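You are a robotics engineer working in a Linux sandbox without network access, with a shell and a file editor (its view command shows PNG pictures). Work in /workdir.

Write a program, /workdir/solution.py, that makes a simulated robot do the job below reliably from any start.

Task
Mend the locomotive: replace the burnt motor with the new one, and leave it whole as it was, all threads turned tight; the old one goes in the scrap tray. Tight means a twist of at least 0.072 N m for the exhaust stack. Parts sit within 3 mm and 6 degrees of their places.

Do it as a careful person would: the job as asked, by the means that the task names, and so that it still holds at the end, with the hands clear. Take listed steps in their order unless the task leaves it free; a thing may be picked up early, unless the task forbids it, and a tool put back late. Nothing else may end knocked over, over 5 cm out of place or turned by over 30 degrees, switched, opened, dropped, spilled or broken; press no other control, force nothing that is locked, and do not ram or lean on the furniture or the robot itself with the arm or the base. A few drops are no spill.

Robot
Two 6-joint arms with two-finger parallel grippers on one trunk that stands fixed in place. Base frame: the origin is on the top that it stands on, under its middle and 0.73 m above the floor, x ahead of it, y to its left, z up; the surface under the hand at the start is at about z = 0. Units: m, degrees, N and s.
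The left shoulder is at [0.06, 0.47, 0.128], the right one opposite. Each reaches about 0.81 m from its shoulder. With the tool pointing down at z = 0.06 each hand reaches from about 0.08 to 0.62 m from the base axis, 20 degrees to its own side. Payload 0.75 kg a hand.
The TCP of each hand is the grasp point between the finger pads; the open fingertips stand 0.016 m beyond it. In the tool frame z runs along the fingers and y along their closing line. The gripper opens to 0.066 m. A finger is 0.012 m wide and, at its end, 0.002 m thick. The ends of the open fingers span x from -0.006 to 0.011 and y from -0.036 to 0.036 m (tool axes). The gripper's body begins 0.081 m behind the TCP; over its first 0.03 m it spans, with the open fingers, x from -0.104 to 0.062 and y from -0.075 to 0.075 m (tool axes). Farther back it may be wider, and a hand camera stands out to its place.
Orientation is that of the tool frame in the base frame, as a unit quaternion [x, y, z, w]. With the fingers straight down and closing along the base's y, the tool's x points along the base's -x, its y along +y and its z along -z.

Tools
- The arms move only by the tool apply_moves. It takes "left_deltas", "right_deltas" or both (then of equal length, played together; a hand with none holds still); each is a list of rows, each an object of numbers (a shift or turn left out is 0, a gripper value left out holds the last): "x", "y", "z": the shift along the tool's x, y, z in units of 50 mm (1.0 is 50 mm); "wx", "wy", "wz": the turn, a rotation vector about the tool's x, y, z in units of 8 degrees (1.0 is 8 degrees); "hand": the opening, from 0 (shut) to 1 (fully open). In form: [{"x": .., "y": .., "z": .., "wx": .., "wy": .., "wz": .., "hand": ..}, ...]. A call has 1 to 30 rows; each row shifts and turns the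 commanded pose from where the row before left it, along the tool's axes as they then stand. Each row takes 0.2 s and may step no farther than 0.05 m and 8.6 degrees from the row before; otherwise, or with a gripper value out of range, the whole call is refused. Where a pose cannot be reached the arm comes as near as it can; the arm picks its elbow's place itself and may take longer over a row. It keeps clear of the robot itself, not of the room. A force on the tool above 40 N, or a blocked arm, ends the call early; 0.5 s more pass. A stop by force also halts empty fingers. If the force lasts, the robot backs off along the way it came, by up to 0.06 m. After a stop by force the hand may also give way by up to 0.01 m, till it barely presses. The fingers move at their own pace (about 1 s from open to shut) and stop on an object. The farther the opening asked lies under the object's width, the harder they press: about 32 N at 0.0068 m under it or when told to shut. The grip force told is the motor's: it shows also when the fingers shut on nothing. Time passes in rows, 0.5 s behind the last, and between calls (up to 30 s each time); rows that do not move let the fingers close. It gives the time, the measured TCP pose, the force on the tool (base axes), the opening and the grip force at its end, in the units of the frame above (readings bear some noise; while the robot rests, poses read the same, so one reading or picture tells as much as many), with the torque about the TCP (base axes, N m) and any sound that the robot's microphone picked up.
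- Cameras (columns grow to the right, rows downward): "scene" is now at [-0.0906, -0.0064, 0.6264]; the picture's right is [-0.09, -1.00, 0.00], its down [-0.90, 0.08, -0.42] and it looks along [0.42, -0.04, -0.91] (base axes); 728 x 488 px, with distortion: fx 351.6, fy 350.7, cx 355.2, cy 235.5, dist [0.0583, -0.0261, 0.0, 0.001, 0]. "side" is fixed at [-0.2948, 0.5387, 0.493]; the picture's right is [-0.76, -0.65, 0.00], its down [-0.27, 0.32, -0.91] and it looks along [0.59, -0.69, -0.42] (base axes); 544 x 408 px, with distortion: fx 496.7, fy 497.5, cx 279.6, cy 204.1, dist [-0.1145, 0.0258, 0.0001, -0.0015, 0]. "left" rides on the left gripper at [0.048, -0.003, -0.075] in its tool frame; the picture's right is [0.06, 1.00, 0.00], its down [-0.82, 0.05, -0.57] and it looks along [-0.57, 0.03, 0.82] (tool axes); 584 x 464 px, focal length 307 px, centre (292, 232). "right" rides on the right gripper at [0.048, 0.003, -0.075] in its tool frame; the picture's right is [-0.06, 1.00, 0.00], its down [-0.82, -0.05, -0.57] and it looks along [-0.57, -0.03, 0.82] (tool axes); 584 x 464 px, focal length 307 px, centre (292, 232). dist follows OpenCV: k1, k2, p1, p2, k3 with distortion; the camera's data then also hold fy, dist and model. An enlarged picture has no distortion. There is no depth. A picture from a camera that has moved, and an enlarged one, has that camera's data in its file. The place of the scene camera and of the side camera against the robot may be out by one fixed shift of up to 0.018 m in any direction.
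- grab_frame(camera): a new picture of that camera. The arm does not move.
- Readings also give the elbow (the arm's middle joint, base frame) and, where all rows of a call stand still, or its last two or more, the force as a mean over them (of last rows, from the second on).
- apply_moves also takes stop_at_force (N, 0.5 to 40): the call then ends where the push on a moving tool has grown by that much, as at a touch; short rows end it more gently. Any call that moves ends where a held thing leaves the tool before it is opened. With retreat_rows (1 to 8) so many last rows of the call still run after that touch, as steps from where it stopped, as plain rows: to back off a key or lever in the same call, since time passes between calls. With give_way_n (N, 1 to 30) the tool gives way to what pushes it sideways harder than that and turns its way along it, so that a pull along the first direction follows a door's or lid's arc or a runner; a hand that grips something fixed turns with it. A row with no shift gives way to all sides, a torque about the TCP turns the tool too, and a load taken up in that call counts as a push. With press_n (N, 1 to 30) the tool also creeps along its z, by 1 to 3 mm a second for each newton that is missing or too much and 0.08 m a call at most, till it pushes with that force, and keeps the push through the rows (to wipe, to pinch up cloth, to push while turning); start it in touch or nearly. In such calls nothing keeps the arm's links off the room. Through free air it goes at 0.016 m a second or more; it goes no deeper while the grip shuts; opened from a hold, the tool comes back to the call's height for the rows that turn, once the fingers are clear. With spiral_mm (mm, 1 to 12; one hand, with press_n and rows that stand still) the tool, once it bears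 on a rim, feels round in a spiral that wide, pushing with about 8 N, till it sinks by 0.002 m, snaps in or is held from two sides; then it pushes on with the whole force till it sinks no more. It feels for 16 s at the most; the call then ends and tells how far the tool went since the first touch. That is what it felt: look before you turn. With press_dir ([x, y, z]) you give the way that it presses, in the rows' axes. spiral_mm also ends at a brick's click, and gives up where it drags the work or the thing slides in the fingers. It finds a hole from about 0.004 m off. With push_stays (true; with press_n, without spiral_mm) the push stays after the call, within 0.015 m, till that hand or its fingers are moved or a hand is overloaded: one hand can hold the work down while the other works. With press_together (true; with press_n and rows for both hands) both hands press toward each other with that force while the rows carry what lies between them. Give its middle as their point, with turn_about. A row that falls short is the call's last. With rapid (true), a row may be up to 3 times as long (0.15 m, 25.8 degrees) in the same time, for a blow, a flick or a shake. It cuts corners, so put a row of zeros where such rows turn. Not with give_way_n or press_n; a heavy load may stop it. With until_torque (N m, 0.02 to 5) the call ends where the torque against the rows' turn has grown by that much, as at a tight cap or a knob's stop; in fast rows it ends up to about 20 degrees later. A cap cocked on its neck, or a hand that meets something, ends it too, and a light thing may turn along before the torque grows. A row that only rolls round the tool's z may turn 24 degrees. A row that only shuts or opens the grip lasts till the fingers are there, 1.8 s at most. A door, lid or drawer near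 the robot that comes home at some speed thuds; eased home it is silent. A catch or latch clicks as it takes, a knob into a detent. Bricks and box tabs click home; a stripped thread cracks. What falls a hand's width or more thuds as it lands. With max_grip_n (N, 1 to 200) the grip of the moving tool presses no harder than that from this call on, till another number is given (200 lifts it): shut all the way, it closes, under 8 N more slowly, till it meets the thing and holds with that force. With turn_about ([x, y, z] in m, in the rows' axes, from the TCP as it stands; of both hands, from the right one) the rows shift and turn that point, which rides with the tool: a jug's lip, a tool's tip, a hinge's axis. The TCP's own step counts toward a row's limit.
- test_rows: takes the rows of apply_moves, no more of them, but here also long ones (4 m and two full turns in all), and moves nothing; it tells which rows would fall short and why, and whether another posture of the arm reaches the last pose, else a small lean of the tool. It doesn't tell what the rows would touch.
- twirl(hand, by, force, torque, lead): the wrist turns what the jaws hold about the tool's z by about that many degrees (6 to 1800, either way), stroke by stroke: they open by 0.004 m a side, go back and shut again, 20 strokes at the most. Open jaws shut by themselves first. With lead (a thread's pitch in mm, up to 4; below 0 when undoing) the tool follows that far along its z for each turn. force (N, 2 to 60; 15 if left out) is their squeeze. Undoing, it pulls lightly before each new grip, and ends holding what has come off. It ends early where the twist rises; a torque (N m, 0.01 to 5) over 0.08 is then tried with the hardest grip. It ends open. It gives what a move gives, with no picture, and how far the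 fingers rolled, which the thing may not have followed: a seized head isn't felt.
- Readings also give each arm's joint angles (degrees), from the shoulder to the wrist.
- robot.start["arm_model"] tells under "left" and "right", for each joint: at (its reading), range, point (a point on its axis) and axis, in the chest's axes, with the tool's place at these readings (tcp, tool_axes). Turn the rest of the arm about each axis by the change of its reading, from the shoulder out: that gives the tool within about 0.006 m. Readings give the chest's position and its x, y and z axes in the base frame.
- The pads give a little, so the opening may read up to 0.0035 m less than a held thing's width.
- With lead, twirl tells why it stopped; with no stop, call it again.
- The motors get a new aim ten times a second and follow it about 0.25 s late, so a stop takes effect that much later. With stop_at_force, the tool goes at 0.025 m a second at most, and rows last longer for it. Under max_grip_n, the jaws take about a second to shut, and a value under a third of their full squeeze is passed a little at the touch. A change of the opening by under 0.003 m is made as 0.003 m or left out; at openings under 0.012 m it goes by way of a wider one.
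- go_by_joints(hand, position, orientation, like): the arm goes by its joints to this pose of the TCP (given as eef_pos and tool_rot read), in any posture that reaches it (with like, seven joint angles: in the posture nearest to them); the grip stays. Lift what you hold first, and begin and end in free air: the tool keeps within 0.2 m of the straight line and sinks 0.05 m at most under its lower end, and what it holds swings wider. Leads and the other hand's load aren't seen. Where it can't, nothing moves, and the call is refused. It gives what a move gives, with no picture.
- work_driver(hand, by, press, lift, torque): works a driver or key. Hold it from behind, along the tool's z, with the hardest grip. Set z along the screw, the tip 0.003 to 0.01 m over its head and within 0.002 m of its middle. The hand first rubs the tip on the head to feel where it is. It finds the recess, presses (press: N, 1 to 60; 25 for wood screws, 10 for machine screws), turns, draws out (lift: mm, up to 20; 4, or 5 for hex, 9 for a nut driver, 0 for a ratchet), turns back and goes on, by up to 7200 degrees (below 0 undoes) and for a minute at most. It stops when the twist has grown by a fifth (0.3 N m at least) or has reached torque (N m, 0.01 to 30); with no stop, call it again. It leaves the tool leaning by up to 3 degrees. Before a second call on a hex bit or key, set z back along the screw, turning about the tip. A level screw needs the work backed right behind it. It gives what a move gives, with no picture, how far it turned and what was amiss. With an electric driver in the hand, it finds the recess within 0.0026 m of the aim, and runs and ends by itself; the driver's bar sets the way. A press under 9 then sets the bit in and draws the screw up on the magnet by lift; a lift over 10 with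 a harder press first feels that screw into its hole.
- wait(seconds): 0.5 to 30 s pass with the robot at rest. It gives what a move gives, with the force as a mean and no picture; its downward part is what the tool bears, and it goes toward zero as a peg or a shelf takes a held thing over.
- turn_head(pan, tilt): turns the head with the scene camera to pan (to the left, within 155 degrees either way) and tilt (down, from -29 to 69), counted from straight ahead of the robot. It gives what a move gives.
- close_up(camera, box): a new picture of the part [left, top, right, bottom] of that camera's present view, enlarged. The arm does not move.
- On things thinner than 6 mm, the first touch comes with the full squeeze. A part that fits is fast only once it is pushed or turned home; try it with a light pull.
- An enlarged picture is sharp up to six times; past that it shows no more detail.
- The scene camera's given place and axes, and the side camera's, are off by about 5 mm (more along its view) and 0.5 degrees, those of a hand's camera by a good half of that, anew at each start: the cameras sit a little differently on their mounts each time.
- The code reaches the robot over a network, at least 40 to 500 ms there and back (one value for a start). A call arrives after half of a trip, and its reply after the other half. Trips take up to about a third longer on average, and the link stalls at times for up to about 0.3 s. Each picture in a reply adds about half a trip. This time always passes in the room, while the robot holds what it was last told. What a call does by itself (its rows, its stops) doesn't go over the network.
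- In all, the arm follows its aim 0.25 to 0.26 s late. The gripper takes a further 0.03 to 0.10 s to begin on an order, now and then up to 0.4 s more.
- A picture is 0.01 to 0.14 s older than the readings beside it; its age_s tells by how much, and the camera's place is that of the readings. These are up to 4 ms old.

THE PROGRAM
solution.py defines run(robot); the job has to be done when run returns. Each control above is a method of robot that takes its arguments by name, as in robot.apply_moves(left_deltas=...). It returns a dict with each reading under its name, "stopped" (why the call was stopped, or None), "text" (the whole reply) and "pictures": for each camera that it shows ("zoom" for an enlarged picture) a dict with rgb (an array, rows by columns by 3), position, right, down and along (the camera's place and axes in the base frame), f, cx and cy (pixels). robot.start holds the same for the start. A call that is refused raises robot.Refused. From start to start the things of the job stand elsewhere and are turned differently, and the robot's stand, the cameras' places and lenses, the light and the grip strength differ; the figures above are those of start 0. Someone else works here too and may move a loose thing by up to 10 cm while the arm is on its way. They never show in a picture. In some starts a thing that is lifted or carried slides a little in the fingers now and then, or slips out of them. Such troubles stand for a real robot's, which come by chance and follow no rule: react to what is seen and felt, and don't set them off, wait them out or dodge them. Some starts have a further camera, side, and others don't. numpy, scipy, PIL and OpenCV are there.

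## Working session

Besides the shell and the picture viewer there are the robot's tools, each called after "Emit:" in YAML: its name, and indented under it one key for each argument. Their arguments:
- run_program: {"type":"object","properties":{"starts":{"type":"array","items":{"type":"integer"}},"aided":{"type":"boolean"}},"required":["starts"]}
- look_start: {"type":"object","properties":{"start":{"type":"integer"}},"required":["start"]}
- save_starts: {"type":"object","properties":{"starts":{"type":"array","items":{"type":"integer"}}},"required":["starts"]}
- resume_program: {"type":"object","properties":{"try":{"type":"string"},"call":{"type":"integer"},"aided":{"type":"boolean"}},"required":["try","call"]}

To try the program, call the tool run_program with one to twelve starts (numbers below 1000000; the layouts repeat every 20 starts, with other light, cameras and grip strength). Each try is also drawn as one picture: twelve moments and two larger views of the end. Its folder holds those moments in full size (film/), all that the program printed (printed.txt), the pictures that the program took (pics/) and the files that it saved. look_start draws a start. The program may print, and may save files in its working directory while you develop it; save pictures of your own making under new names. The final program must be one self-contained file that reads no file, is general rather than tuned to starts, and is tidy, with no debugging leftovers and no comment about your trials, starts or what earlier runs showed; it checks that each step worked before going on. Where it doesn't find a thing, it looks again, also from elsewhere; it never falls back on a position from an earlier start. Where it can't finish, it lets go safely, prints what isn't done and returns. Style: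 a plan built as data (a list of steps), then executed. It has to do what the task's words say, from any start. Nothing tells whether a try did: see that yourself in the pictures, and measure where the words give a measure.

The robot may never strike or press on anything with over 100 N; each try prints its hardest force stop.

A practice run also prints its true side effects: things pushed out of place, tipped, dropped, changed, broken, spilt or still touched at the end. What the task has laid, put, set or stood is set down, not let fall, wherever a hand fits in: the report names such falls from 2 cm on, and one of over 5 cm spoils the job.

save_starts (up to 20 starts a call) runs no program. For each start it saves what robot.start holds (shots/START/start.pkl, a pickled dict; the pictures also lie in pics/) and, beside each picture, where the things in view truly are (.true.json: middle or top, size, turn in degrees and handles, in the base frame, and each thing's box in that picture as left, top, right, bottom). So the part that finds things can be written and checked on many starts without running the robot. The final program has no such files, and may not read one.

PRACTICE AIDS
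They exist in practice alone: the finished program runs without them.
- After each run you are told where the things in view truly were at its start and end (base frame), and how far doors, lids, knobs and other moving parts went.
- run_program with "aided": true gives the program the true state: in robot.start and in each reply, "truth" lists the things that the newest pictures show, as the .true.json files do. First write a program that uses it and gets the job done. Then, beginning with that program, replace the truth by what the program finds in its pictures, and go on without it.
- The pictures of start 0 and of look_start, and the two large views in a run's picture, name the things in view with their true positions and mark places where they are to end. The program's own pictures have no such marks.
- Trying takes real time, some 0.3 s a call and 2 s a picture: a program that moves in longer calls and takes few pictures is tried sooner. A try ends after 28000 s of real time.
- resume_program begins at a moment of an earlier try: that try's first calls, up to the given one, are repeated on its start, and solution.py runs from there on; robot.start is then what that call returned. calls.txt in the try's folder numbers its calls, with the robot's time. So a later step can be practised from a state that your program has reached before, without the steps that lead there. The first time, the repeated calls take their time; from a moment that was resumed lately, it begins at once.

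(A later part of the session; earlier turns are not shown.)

```bash
cd /workdir; ls; ls runs | tail -5; wc -l src/*.py dev/hooks.py; cat dev/mk.sh dev/r.py
```

```text
__pycache__
dev
ls_starts.py
pics
runs
shots
solution.py
src
start0
023_start7
024_start12
025_start12
026_start12
027_start12
   91 src/a_geom.py
  110 src/b_shape.py
  238 src/c_vision.py
  107 src/d_things.py
  328 src/e_arm.py
   57 src/f_bench.py
  532 src/g_job.py
  131 dev/hooks.py
 1594 total
#!/bin/bash
cd /workdir; cat src/*.py dev/hooks.py "$@" > solution.py; python3 -m py_compile solution.py
DEV['resume']=('020_start12',8)
```

```bash
cd /workdir; cat src/a_geom.py src/b_shape.py src/d_things.py
```

```text
"""Mends the toy locomotive: strips it, swaps the motor and builds it up again.

Things are found by fitting wire models to the pictures. Lengths are in metres and angles in
degrees, except that the models are drawn in millimetres and joints are held in radians.
"""
from collections import namedtuple
from functools import cache, cached_property
from itertools import product

import cv2
import numpy as np
from numpy.linalg import inv, norm
from scipy.ndimage import grey_opening
from scipy.optimize import least_squares
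from scipy.spatial import ConvexHull
from scipy.spatial.transform import Rotation

MM = 0.001


class Trouble(Exception):
    """A step did not work."""


# ---------------------------------------------------------------------------------- poses

def pose(place=(0, 0, 0), turn=None):
    T = np.eye(4)
    T[:3, 3] = place
    if turn is not None:
        T[:3, :3] = turn
    return T


def spin(axes, degrees):
    return Rotation.from_euler(axes, degrees, degrees=True).as_matrix()


def pointing_down(yaw):
    """The tool's axes, fingers down, with its camera looking toward the heading yaw."""
    return spin("z", yaw) @ np.diag([-1.0, 1.0, -1.0])


def twist(v):
    return pose(v[:3], Rotation.from_rotvec(v[3:]).as_matrix())


def untwist(T):
    return np.r_[T[:3, 3], Rotation.from_matrix(T[:3, :3]).as_rotvec()]


def carry(T, points):
    return np.asarray(points, float) @ T[:3, :3].T + T[:3, 3]


def shifted(T, x=0.0, y=0.0, z=0.0):
    return pose([x, y, z]) @ T


def heading(T):
    return np.degrees(np.arctan2(T[1, 0], T[0, 0]))


def lean(T):
    return np.degrees(np.arccos(np.clip(T[2, 2], -1, 1)))


def level(T):
    return pose(T[:3, 3], spin("z", heading(T)))


def wrap(degrees):
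    return (degrees + 180) % 360 - 180


def gap(A, B):
    """The distance and the angle between two poses."""
    v = untwist(inv(A) @ B)
    return norm(v[:3]), np.degrees(norm(v[3:]))


def blend(A, B, t):
    turn = Rotation.from_matrix(A[:3, :3].T @ B[:3, :3]).as_rotvec()
    return pose(A[:3, 3] + t * (B[:3, 3] - A[:3, 3]), A[:3, :3] @ Rotation.from_rotvec(t * turn).as_matrix())


def spread(xy, z, tilt, yaw):
    """How unsure a pose is, from millimetres and degrees."""
    return np.r_[np.array([xy, xy, z]) * MM, np.radians([tilt, tilt, yaw])]


# --------------------------------------------------------------------------------- models

def box(x0, x1, y0, y1, z0, z1):
    return np.array([[x, y, z] for x in (x0, x1) for y in (y0, y1) for z in (z0, z1)], float)


def bevelled(x0, x1, y0, y1, z0, z1, bevel):
    return np.vstack([box(x0, x1, y0, y1, z0, z1 - bevel), box(x0 + bevel, x1 - bevel, y0 + bevel, y1 - bevel, z1, z1)[::2]])


def lathe(x, *rings, sides=24):
    """An upright solid of revolution at x, from (radius, z) rings."""
    a = np.arange(sides) * 2 * np.pi / sides
    return np.vstack([np.c_[x + r * np.cos(a), r * np.sin(a), np.full(sides, z)] for r, z in rings])


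def prism(x0, x1, outline):
    return np.array([[x, y, z] for x in (x0, x1) for y, z in outline], float)


def both_sides(*solids):
    return [points * [1, side, 1] for points in solids for side in (1, -1)]


def both_ends(*solids):
    return [points * [end, 1, 1] for points in solids for end in (1, -1)]


def coloured(colour, solids, at=(0, 0, 0)):
    return [(colour, points + at) for points in solids]


class Shape:
    """A rigid thing: (colour, corners) of convex solids, and lines. A solid without a colour only hides."""

    def __init__(self, solids, lines=()):
        self.solids, self.lines = solids, lines
        self.corners = np.vstack([points for _, points in solids] + list(lines)) * MM
        planes, edges, first, base = [], [], [], 0
        facets, paint = [np.zeros((0, 3, 3))], []
        for colour, points in solids:
            hull = ConvexHull(points * MM)
            _, kept, face = np.unique(np.round(hull.equations * [1, 1, 1, 100], 4) + 0.0, axis=0,
                                      return_index=True, return_inverse=True)
            face = face.ravel() + len(planes)
            first.append(len(planes))
            planes.extend(hull.equations[kept])
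            if colour:
                facets.append(hull.points[hull.simplices])
                paint += [colour] * len(face)
                edges += [(*np.delete(hull.simplices[i], j) + base, face[i], face[k])
                          for (i, j), k in np.ndenumerate(hull.neighbors) if k > i and face[k] != face[i]]
            base += len(points)
        for points in lines:
            edges += [(base + i, base + i + 1, -1, -1) for i in range(len(points) - 1)]
            base += len(points)
        self.planes, self.first = np.reshape(planes, (-1, 4)), first
        self.edges = np.array(edges, int).reshape(-1, 4)
        normals = np.vstack([self.planes[:, :3], [0, 0, 0]])
        self.sharp = (normals[self.edges[:, 2]] * normals[self.edges[:, 3]]).sum(1) < np.cos(np.radians(28))
        self.facets, self.paint = np.vstack(facets), np.array(paint)
        self.middle = (self.corners.min(0) + self.corners.max(0)) / 2

    @cached_property
    def skin(self):
        """Enough points on the shape to keep clear of it by."""
        return np.vstack([self.face_points(int(norm(np.ptp(self.corners, axis=0)) * 1200))[0],
                          self.corners[ConvexHull(self.corners).vertices]])

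    def hides(self, eye, points, margin=-0.15 * MM):
        """Which of the points lie behind the shape, seen from the eye."""
        if not self.first:
            return np.zeros(len(points), bool)
        height = self.planes[:, :3] @ eye + self.planes[:, 3] - margin
        rate = (points - eye) @ self.planes[:, :3].T + 1e-12
        t = -height / rate
        enter = np.maximum.reduceat(np.where(rate < 0, t, 0), self.first, axis=1)
        leave = np.minimum.reduceat(np.where(rate > 0, t, 1), self.first, axis=1)
        return (np.maximum(enter, 0) < np.minimum(leave, 1)).any(1)

    def edge_points(self, eye, step):
        """Points and directions on the edges that face the eye, about step radians apart."""
        front = np.r_[self.planes[:, :3] @ eye + self.planes[:, 3] > 0, True]
        a, b = front[self.edges[:, 2]], front[self.edges[:, 3]]
        edges = self.edges[(a != b) | (a & b & self.sharp)]
        A, B = self.corners[edges[:, 0]], self.corners[edges[:, 1]]
        length = norm(unit(A - eye) - unit(B - eye), axis=1) / step + 1e-9
        ends = np.cumsum(length)
        u = np.arange(0.5, length.sum())
        k = np.searchsorted(ends, u)
        return B[k] + (A - B)[k] * ((ends[k] - u) / length[k])[:, None], unit(B - A)[k]

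    def face_points(self, count):
        """Points strewn over the faces, with their colours."""
        rng = np.random.default_rng(0)
        area = norm(np.cross(self.facets[:, 1] - self.facets[:, 0], self.facets[:, 2] - self.facets[:, 0]), axis=1)
        k = rng.choice(len(area), count, p=area / area.sum())
        return np.einsum("ij,ijk->ik", rng.dirichlet([1, 1, 1], count), self.facets[k]), self.paint[k]


def joined(placed):
    """One shape from (shape, pose) pairs."""
    return Shape([(colour, carry(T, points * MM) / MM) for shape, T in placed for colour, points in shape.solids],
                 [carry(T, points * MM) / MM for shape, T in placed for points in shape.lines])


def unit(v):
    return v / (norm(v, axis=-1, keepdims=True) + 1e-12)


# --------------------------------------------------------------------------------- things

LOCO, TRAY, REST = "locomotive", "scrap tray", "motor rest"
STACK, BONNET, BATTERY, CLIP = "exhaust stack", "engine bonnet", "battery pack", "motor clip"
OLD_MOTOR, NEW_MOTOR = "burnt motor", "new motor"


def fingers(width):
    """What the fingers hide from the hand's camera, in the tool's frame."""
    blade = np.array([[10.3, 0, 16.2], [0, 0, 16.2], [10.3, 2, 16.2], [0, 2, 16.2], [16.2, 16, -15], [-12, 16, -15],
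                      [-23.5, 6, -48], [-23.5, 30, -48], [16, 6, -20]])
    carriage = np.array([[16.2, 8, -15], [16.2, 17, -15], [27, 4, -50], [27, 45, -50], [0, 4, -70], [0, 45, -70],
                         [-20, 6, -45], [29, 4, -62], [29, 45, -62]])
    apart = [0, width / 2 / MM, 0]
    return Shape(coloured(None, both_sides(blade + apart, carriage + apart)))


def finger_edges(width):
    line = np.array([[15.75, 15.95, -15], [10.05, 1.72, 16], [10.05, -0.13, 16], [0.05, -0.13, 16], [-20.55, 5.6, -40]])
    return Shape([], both_sides(line + [0, width / 2 / MM, 0]))


def chassis():
    roof = [(40 * u, 111 - 7 * u * u) for u in np.linspace(-1, 1, 9)] + [(40, 102), (-40, 102)]
    cab = [box(-92, -40, -37, 37, 38, 76.5)] + both_sides(box(-92, -87, 32, 37, 76.5, 102), box(-45, -40, 32, 37, 76.5, 102))
    cradle = (both_sides(bevelled(-22, 22, 14.5, 18, 38, 46.1, 1.2), *both_ends(bevelled(10.5, 14.5, 18, 22.5, 38, 46.1, 1.5)))
              + both_ends(bevelled(20, 23.3, -15.6, 15.6, 38, 44.4, 1.2)))
    blocks = both_sides(*both_ends(bevelled(48, 58.5, 15, 24.5, 38, 45, 2.5)))
    post = [lathe(68, (5, 38), (5, 80)), lathe(68, (2.9, 80), (2.9, 95.5), (1.9, 98))]
    return Shape(coloured("grey", [box(-95, 95, -38, 38, 33.5, 38)] + post) + coloured("yellow", cab)
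                 + coloured("pale", [prism(-95, -39, roof), box(48, 55, -9, 9, 38, 54)])
                 + coloured("red", both_ends(box(95, 99, -38, 38, 12, 38)))
                 + coloured("black", both_ends(box(99, 108, -9, 9, 20, 31)))
                 + coloured("dark", cradle, [22, 0, 0]) + coloured("dark", blocks, [26, 0, 0]))


def motor(can, cap):
    flank = np.linspace(-1, 1, 7) * np.arcsin(11 / 14)
    body = [(side * 14 * np.cos(a), 11 + 14 * np.sin(a)) for side in (1, -1) for a in flank]
    worm = [(4.6 * np.cos(a), 11 + 4.6 * np.sin(a)) for a in np.arange(16) * np.pi / 8]
    return Shape([(can, prism(-20, 14, body)), (cap, prism(14, 20, body))]
                 + coloured("brass", [prism(-40, -23.6, worm)] + both_sides(box(20, 25.4, 3.5, 6.5, 10, 12))))


def clip():
    return Shape(coloured("pale", [box(-30.1, 30.1, -22.5, 22.5, 23, 26)]
                          + both_sides(bevelled(-27.8, 27.8, 16.5, 20.1, 26, 30.5, 1.2), box(-10, 10, 18.5, 22.4, 0, 23))
                          + both_ends(bevelled(26.5, 30.1, -20.1, 20.1, 26, 30.5, 1.2))))


def closed(ring):
    return np.vstack([ring, ring[:1]])


SHAPES = {
    LOCO: chassis(),
    TRAY: Shape(coloured("red", [box(-61, 61, -46, 46, 0, 4)] + both_sides(box(-65, 65, 46, 50, 0, 26))
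                         + both_ends(box(61, 65, -50, 50, 0, 26)))),
    REST: Shape(coloured("blue", [box(-55, 55, -35, 35, 0, 6)] + both_sides(box(-30, 30, 17, 23, 6, 10)))),
    STACK: Shape(coloured("black", [lathe(0, (9.7, 0), (9.7, 19), (5, 22.3)), lathe(0, (5, 22.3), (5, 36))])),
    BONNET: Shape([("yellow", box(-62, 62, -28, 28, 0, 54))], [closed(lathe(42, (4.3, 54.1)))]),
    BATTERY: Shape([("green", np.vstack([box(-26, 26, -16, 16, 2, 14), box(-24, 24, -14, 14, 0, 16)]))],
                   both_sides(*[np.array([[-24, y, 16.1], [24, y, 16.1]]) for y in (5.0, 5.6)])),
    CLIP: clip(),
    OLD_MOTOR: motor("brown", "black"),
    NEW_MOTOR: motor("pale", "blue"),
}


Part = namedtuple("Part", "seat grip width opening squeeze entry leeway")


def part(seat, grip, width, opening, squeeze, entry, leeway=(6, 5, 6, 6)):
    """Where a part sits in the locomotive, how it is held, how far over its seat it meets its guides,
    and how far it may be out of place in the fingers."""
    return Part(pose(np.array(seat) * MM), pose(np.array(grip) * MM, pointing_down(180)),
                width * MM, opening * MM, squeeze, entry * MM, spread(*leeway))


PARTS = {
    STACK: part(seat=(68, 0, 92), grip=(0, 0, 21), width=19.4, opening=32, squeeze=30, entry=6, leeway=(1.8, 5, 2.5, 90)),
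    BONNET: part(seat=(26, 0, 38), grip=(-2, 0, 44), width=56, opening=66, squeeze=22, entry=9),
    BATTERY: part(seat=(22, 0, 64), grip=(-3, 0, 22), width=32, opening=48, squeeze=20, entry=4.5),
    CLIP: part(seat=(22, 0, 38), grip=(-3, 0, 32), width=45, opening=60, squeeze=32, entry=8),
    OLD_MOTOR: part(seat=(22, 0, 38), grip=(-3, 0, 25.5), width=28, opening=40, squeeze=22, entry=6.4),
    NEW_MOTOR: part(seat=(22, 0, 38), grip=(-3, 0, 25.5), width=28, opening=40, squeeze=22, entry=6.4),
}
THREAD_LENGTH = 5 * MM


@cache
def locomotive(fitted):
    """The locomotive with those of its parts that can show."""
    showing = [name for name in fitted if name in (BONNET, STACK) or BONNET not in fitted]
    return joined([(SHAPES[LOCO], np.eye(4))] + [(SHAPES[name], PARTS[name].seat) for name in showing])


def hand_boxes(opening):
    """The room that the fingers, their rail and the cameras' boom take, in the tool's frame."""
    half = opening / 2 / MM
    return [box(-12, 17, -half - 16, half + 16, -15, 16) * MM, box(-24, 30, -half - 32, half + 32, -48, -15) * MM,
            box(-40, 40, -77, 77, -250, -60) * MM, box(-104, 62, -28, 28, -250, -75) * MM]


POLE = lathe(0, (50, 10), *[(30, z) for z in range(40, 450, 40)], sides=10) * MM
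```

```bash
cd /workdir; cat src/e_arm.py src/f_bench.py
```

```text
# ----------------------------------------------------------------------------------- arms

JOINTS = [0, 1, 3, 4, 5, 6]
FULL_OPENING = 0.066
FRICTION_PLAY = np.radians([0.2, 1.1, 0.35, 0.22, 0.3, 0.22])
BIAS_SPREAD = np.radians([1.0, 1.0, 1.2, 2.0, 2.0, 3.0, 1.5, 2.0, 4.0, 4.0])
MOUNT_SPREAD = np.r_[np.array([0.6, 0.15, 0.3]) * MM, np.radians([0.4, 0.4, 0.4])]
FINGERTIPS = pose([0, 0, 0.016])
STILL = {"x": 0.0}


class Link:
    """The robot, its newest readings, and whether a catch has been heard."""

    def __init__(self, robot):
        self.robot, self.reading, self.snapped = robot, robot.start, False

    def call(self, name, **arguments):
        try:
            reply = getattr(self.robot, name)(**arguments)
        except self.robot.Refused as refusal:
            raise Trouble(f"{name} was refused: {refusal}") from refusal
        if "left_eef_pos" in reply:
            self.reading = reply
        heard = reply["text"].partition("heard:")[2].partition("\n")[0]
        self.snapped |= "snap" in heard or "click" in heard
        return reply

    def picture(self, camera, window=None):
        if window is None:
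            return self.call("grab_frame", camera=camera)["pictures"][camera]
        return self.call("close_up", camera=camera, box=[float(side) for side in window])["pictures"]["zoom"]

    def framed(self, camera, points, margin):
        """A picture of just the part of the view that holds these points, given in the camera's frame."""
        whole = self.robot.start["pictures"][camera]
        size = np.array(whole["rgb"].shape[1::-1])
        depth = np.maximum(points[:, 2:], 0.02)
        pixel = points[:, :2] / depth * whole["f"] + [whole["cx"], whole["cy"]]
        pad = margin / depth * whole["f"]
        low, high = np.clip((pixel - pad).min(0), 0, size), np.clip((pixel + pad).max(0), 0, size)
        half = size / 2 * max(((high - low) / size).max(), 0.25)
        if half[0] > 0.45 * size[0]:
            return self.picture(camera)
        middle = np.clip((low + high) / 2, half, size - half)
        return self.picture(camera, np.r_[middle - half, middle + half])


class Arm:
    """One arm: where its tool truly is, and moves that allow for the friction in its joints."""

    def __init__(self, link, side):
        self.link, self.side = link, side
        start = link.robot.start
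        model, chest = start["arm_model"][side], np.array(start["chest position"]).round(3)
        self.home = np.radians(model["at"])[JOINTS]
        self.limits = np.radians(model["range"])[JOINTS]
        self.pivots, self.axes = np.array(model["point"])[JOINTS] + chest, unit(np.array(model["axis"])[JOINTS])
        self.sense = np.sign(self.axes[0, 2])
        self.home_tool = pose(model["tcp"] + chest, Rotation.from_matrix(np.transpose(model["tool_axes"])).as_matrix())
        self.mount = inv(self.home_tool) @ told_camera(start["pictures"][side])
        self.bias, self.calibrated = np.zeros(len(BIAS_SPREAD)), False
        self.lag = np.array([-FRICTION_PLAY, FRICTION_PLAY])
        self.q = self.home
        self.read()
        self.aim = self.q

    def __getitem__(self, name):
        return self.link.reading[f"{self.side}_{name}"]

    @property
    def width(self):
        return self["gripper_width"]

    @property
    def tool(self):
        return self.true_tool(self.q)

    def bearing(self, T):
        """The heading from the shoulder to a pose."""
        away = T[:2, 3] - self.pivots[0, :2]
        return np.degrees(np.arctan2(away[1], away[0]))

    def chain(self, q):
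        """The tool's pose at these joint angles, with each joint's axis and pivot."""
        T, axes, pivots = np.eye(4), [], []
        turns = Rotation.from_rotvec(self.axes * (q - self.home)[:, None]).as_matrix()
        for turn, axis, pivot in zip(turns, self.axes, self.pivots):
            axes.append(T[:3, :3] @ axis)
            pivots.append(T[:3, :3] @ pivot + T[:3, 3])
            T = T @ pose(pivot - turn @ pivot, turn)
        return T @ self.home_tool, np.array(axes), np.array(pivots)

    def bend(self, q, bias):
        """How far the joints truly stand from their readings: fixed offsets and sag under the hand's weight."""
        _, axes, pivots = self.chain(q)
        lever = np.cross(pivots[5] - pivots, axes)[:, 2]
        return bias[:6] + np.r_[0, bias[6:], 0] * lever

    def true_tool(self, q, bias=None):
        return self.chain(q + self.bend(q, self.bias if bias is None else bias))[0]

    def solve(self, target, q):
        """Joint angles near q that put the tool's reading at the target, and how far they miss it."""
        for _ in range(40):
            T, axes, pivots = self.chain(q)
            miss = np.r_[target[:3, 3] - T[:3, 3], Rotation.from_matrix(target[:3, :3] @ T[:3, :3].T).as_rotvec()]
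            if abs(miss).max() < 1e-5:
                break
            J = np.c_[np.cross(axes, T[:3, 3] - pivots), axes].T
            step = np.linalg.solve(J.T @ J + 1e-5 * np.eye(6), J.T @ miss)
            q = q + step * min(1, 0.4 / abs(step).max())
        return q, abs(miss).max()

    def joints_for(self, target, near=None):
        """The readings at which the tool truly is at the target, or None if it is out of reach."""
        if near is None:
            bearing = self.bearing(target)
            near = np.radians([self.sense * bearing, 10, 70, 0, 100, self.sense * wrap(bearing - heading(target) - 180)])
        q, miss = self.solve(target, near)
        q = q - self.bend(q - self.bend(q, self.bias), self.bias)
        inside = (q > self.limits[:, 0] + 0.03).all() and (q < self.limits[:, 1] - 0.03).all() and q[2] > 0.2
        return q if miss < 1e-3 and inside else None

    def reaches(self, T, rise=0.035):
        """Whether the tool can be at this pose and a little over it, with room to spare in its joints."""
        joints = [self.joints_for(shifted(T, z=z)) for z in (0, rise)]
        return all(q is not None and abs(q[5]) < 2.9 and q[2] > 0.33 for q in joints)

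    def elbow_room(self, obstacles, T):
        """How near the obstacles come to the arm's links when the hand is over T."""
        shoulder = pose(self.pivots[0] * [1, 1, 0], spin("z", self.bearing(T)))
        return clearance(obstacles, shoulder, [box(0, norm(T[:2, 3] - shoulder[:2, 3]), -0.03, 0.03, 0.16, 0.5)])

    def stretched(self, T):
        """The pose itself if it is in reach, else with the fingers leaning as far outward as it takes."""
        across = spin("z", self.bearing(T))[:, 1]
        leaning = [pose(T[:3, 3], Rotation.from_rotvec(-across * a).as_matrix() @ T[:3, :3]) for a in np.arange(0, 0.5, 0.04)]
        return next((A for A in leaning if self.reaches(A, 0)), T)

    def read(self):
        told = pose(self["eef_pos"], Rotation.from_quat(self["tool_rot"]).as_matrix())
        self.q = self.solve(told, np.radians(self["joint angles"])[JOINTS])[0]

    def call(self, name, **arguments):
        reply = self.link.call(name, **arguments)
        self.read()
        return reply

    def send(self, rows, **options):
        stopped = self.call("apply_moves", **{f"{self.side}_deltas": rows}, **options)["stopped"]
        if stopped:
            self.aim = self.q
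        return stopped

    def path(self, targets, pace):
        """Joint angles along straight lines through the targets, a row apart."""
        here, path = self.tool, [self.q]
        for target in targets:
            end = self.joints_for(target)
            if end is None:
                raise Trouble(f"the {self.side} hand cannot reach that far")
            roll = np.degrees(end[5] - path[-1][5]) * self.sense
            unrolled = target @ pose(turn=spin("z", -roll))
            distance, angle = gap(here, unrolled)
            count = int(np.ceil(max(distance / pace, (angle + abs(roll)) / min(7.0, 600 * pace), 1e-3)))
            for t in np.arange(1, count + 1) / count:
                path.append(self.joints_for(blend(here, unrolled, t) @ pose(turn=spin("z", roll * t)), path[-1]))
                if path[-1] is None:
                    raise Trouble(f"the {self.side} hand cannot get there in a straight line")
            here = target
        return path

    def aim_at(self, aims, rest=0, opening=None, **options):
        """Sends the motors' aim through these joint angles. Tells why the call was stopped, if it was."""
        poses = [self.chain(q)[0] for q in [self.aim, *aims]]
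        rows = [row for A, B in zip(poses, poses[1:]) for row in rows_between(A, B)] + [STILL] * rest
        if opening is not None:
            rows[0] = dict(rows[0], hand=float(opening / FULL_OPENING))
        self.aim = aims[-1]
        for k in range(0, len(rows), 30):
            stopped = self.send(rows[k:k + 30], **options)
            if stopped:
                return stopped
        return None

    def follow(self, path, opening=None, learn=True):
        """Leads each joint along the path by what its friction takes, and learns that from where it ends."""
        mark, way, aims = path[0].copy(), np.zeros(6), []
        for q, ahead in zip(path, path[1:] + path[-1:]):
            moving = abs(ahead - mark) > np.radians(0.02)
            turned = moving & (np.sign(ahead - mark) != way)
            way[moving], mark[moving] = np.sign(ahead - mark)[moving], ahead[moving]
            if q is not path[0] or turned.any():
                aims.append(q + np.select([way < 0, way > 0], self.lag, self.lag.mean(0)))
        stopped = self.aim_at(aims + aims[-1:] * 2 + [path[-1] + self.lag.mean(0)], opening=opening)
        if stopped:
            raise Trouble(f"the {self.side} hand was stopped: {stopped}")
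        if learn:
            short = np.clip(path[-1] - self.q, -FRICTION_PLAY, FRICTION_PLAY) * (way != 0)
            self.lag += short * np.where([way < 0, way > 0], 0.7, 0.35)
            play = np.clip((self.lag[1] - self.lag[0]) / 2, 0.4 * FRICTION_PLAY, 2 * FRICTION_PLAY)
            self.lag = self.lag.mean(0) + [-play, play]

    def relax(self):
        """Puts each joint's aim midway in its play, where it neither pushes nor creeps."""
        self.aim_at([self.q + self.lag.mean(0)])

    def go(self, *targets, pace=0.03, opening=None, learn=True):
        self.follow(self.path(targets, pace), opening, learn)

    def settle(self, target, within, depth=0.0):
        """Creeps till the point at that depth along the fingers is within that distance of its place."""
        point = np.array([0, 0, depth])
        for _ in range(14):
            miss, angle = carry(target, point) - carry(self.tool, point), gap(self.tool, target)[1]
            if angle > 1.0 or norm(miss) > 5 * MM:
                self.go(target, pace=0.003)
            elif norm(miss[:2]) > within or abs(miss[2]) > within + 0.8 * MM:
                T, axes, pivots = self.chain(self.q)
                turns = np.linalg.solve(np.cross(axes, carry(T, point) - pivots)[:3].T, miss)
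                self.aim_at([self.aim + np.r_[0.7 * turns, 0, 0, 0]])
            else:
                return
        if norm(miss[:2]) > within + 1.5 * MM:
            raise Trouble(f"the {self.side} hand does not get to its place")

    def nodded(self, q, drop):
        """The joint angles at which the shoulder alone has lowered the tool by about so much."""
        return q + np.eye(6)[1] * drop / norm(self.chain(q)[0][:2, 3] - self.pivots[1, :2])

    def bear_down(self, step):
        """Nods the shoulder's aim down by a step. Tells how far the tool sank and what it then bears."""
        height = self.tool[2, 3]
        if self.aim_at([self.nodded(self.aim, step)], rest=3):
            raise Trouble(f"the {self.side} hand met something hard")
        return height - self.tool[2, 3], self["mean force"][2]

    def lower(self, most):
        """Lowers the tool by the shoulder alone till it is held up."""
        floor = self.tool[2, 3] - most
        self.aim_at([np.where(np.arange(6) == 1, self.q + self.lag[1], self.aim)], rest=3)
        free, stalled = self["mean force"][2], 0
        while self.tool[2, 3] > floor:
            sank, load = self.bear_down(2 * MM)
            free, stalled = (min(free + 1, load), 0) if sank > 1 * MM else (free, stalled + 1)
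            if stalled >= 5 or stalled >= 2 and load > free + 7:
                return
        raise Trouble(f"the {self.side} hand met nothing to set its load on")

    def press(self, most):
        """Bears down harder and harder till a catch snaps in, or the fingers slide; tells whether one did."""
        floor = self.tool[2, 3] - 4 * MM
        for _ in range(16):
            if self.link.snapped or self.bear_down(2 * MM)[1] > most or self.tool[2, 3] < floor:
                break
        return self.link.snapped

    def roll(self, to, step=20.0, **options):
        """Rolls the wrist to that many degrees, counted clockwise from above."""
        end = np.r_[self.aim[:5], np.radians(to) * self.sense]
        count = int(np.ceil(np.degrees(abs(end[5] - self.aim[5])) / step + 1e-6))
        rows = [{"wz": float(np.degrees(end[5] - self.aim[5]) * self.sense / count / 8)}] * count
        self.aim = end
        return self.send(rows, **options)

    def wring(self, enough, least):
        """Rolls on by small steps till the twist is enough; tells whether it has at least come to the least."""
        twists = [0.0, 0.0]
        for to in np.arange(np.degrees(self.aim[5]) * self.sense + 3, 170, 3)[:14]:
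            self.roll(to)
            twists.append(self["torque"][2])
            if min(twists[-2:]) > enough:
                return True
        return np.mean(twists[-4:]) > least

    def open(self, opening):
        self.send([{"hand": float(opening / FULL_OPENING)}])

    def shut(self, force):
        if self.send([{"hand": 0.0}, STILL], max_grip_n=force):
            self.send([{"hand": 0.0}, STILL], max_grip_n=force)

    def view(self, points=None, margin=0.012):
        """A picture from the hand's camera, enlarged round these points of the base frame."""
        if points is None:
            picture = self.link.picture(self.side)
        else:
            picture = self.link.framed(self.side, carry(inv(self.tool @ self.mount), points), margin)
        view = View(picture, self.tool @ self.mount)
        view.screens = [(fingers(self.width), self.tool, 0.7 * MM)]
        return view

    def find_camera(self):
        """Finds how the camera sits on its mount from where the open fingers show."""
        view = View(self.link.picture(self.side), self.mount)
        fit = view.locate(finger_edges(self.width), np.eye(4), spread(3, 3, 0.3, 0.3))
        if fit.score > 0.85:
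            self.mount = inv(fit.pose) @ self.mount
        return fit.score > 0.85

    def calibrate(self, sightings, mount):
        """Learns the joints' offsets and the camera's seat from (joints, pose seen) of one thing on the table."""
        seen = self.true_tool(sightings[-1][0]) @ self.mount @ sightings[-1][1]

        def parts(x):
            stand = pose(np.r_[seen[:2, 3] + x[16:18], 0], spin("z", heading(seen) + np.degrees(x[18])))
            return x[:10], FINGERTIPS @ twist(x[10:16]) @ inv(FINGERTIPS) @ mount, stand

        def misfit(x):
            bias, camera, stand = parts(x)
            misses = [untwist(inv(stand) @ self.true_tool(q, bias) @ camera @ T) / spread(0.5, 0.5, 0.25, 0.2)
                      for q, T in sightings]
            return np.concatenate(misses + [x[:10] / BIAS_SPREAD, x[10:16] / MOUNT_SPREAD])

        found = least_squares(misfit, np.r_[self.bias, np.zeros(9)], loss="soft_l1", f_scale=2.0, x_scale=0.01)
        self.bias, self.mount, stand = parts(found.x)
        return stand, np.sqrt(np.mean(found.fun ** 2))


def rows_between(A, B):
    distance, angle = gap(A, B)
    count = int(np.ceil(max(distance / 0.048, angle / 8.3, 1e-3)))
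    steps = [untwist(inv(blend(A, B, k / count)) @ blend(A, B, (k + 1) / count)) for k in range(count)]
    return [dict(zip(("x", "y", "z", "wx", "wy", "wz"), np.r_[v[:3] / 0.05, np.degrees(v[3:]) / 8].tolist()))
            for v in steps]


# ---------------------------------------------------------------------------------- bench

class Bench:
    """Where the things were last seen, and the room between them."""

    def __init__(self):
        self.at = {}
        self.fitted = (OLD_MOTOR, CLIP, BATTERY, BONNET, STACK)
        self.paper = np.zeros((0, 3))

    def shape(self, name):
        return locomotive(self.fitted) if name == LOCO else SHAPES[name]

    def seat(self, name):
        return self.at[LOCO] @ PARTS[name].seat

    def owner(self, name):
        return LOCO if name in self.fitted else name

    def where(self, name):
        return self.seat(name) if name in self.fitted else self.at[name]

    def take(self, name):
        self.fitted = tuple(other for other in self.fitted if other != name)
        self.at.pop(name, None)

    def put(self, name, T):
        self.take(name)
        self.at[name] = T

    def fit(self, name):
        self.take(name)
        self.fitted += (name,)

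    def screens(self, but=None, margin=1.5 * MM):
        return [(self.shape(name), T, margin) for name, T in self.at.items() if name != but]

    def things(self, but=None):
        return np.vstack([carry(T, shape.skin) for shape, T, _ in self.screens(but)] + [np.zeros((1, 3))])

    def obstacles(self, but=None):
        """Points on the things, on the robot's pole and on the leaflet, which leans back from its foot."""
        return np.vstack([self.things(but), POLE] + [self.paper + [0.36 * z, 0, z] for z in np.arange(0, 0.3, 0.03)])

    def highest(self, A, B):
        """The height of the tallest thing near the way from one pose to another."""
        points, way = self.things() - A[:3, 3] * [1, 1, 0], B[:2, 3] - A[:2, 3]
        along = np.clip(points[:, :2] @ way / (way @ way + 1e-9), 0, 1)
        return points[norm(points[:, :2] - along[:, None] * way, axis=1) < 0.085, 2].max(initial=0)


def clearance(obstacles, T, boxes):
    """How near the obstacles come to the boxes, which are given in the frame T."""
    points = carry(inv(T), obstacles)
    return min(norm(np.maximum(np.maximum(b.min(0) - points, points - b.max(0)), 0), axis=1).min() for b in boxes)
```

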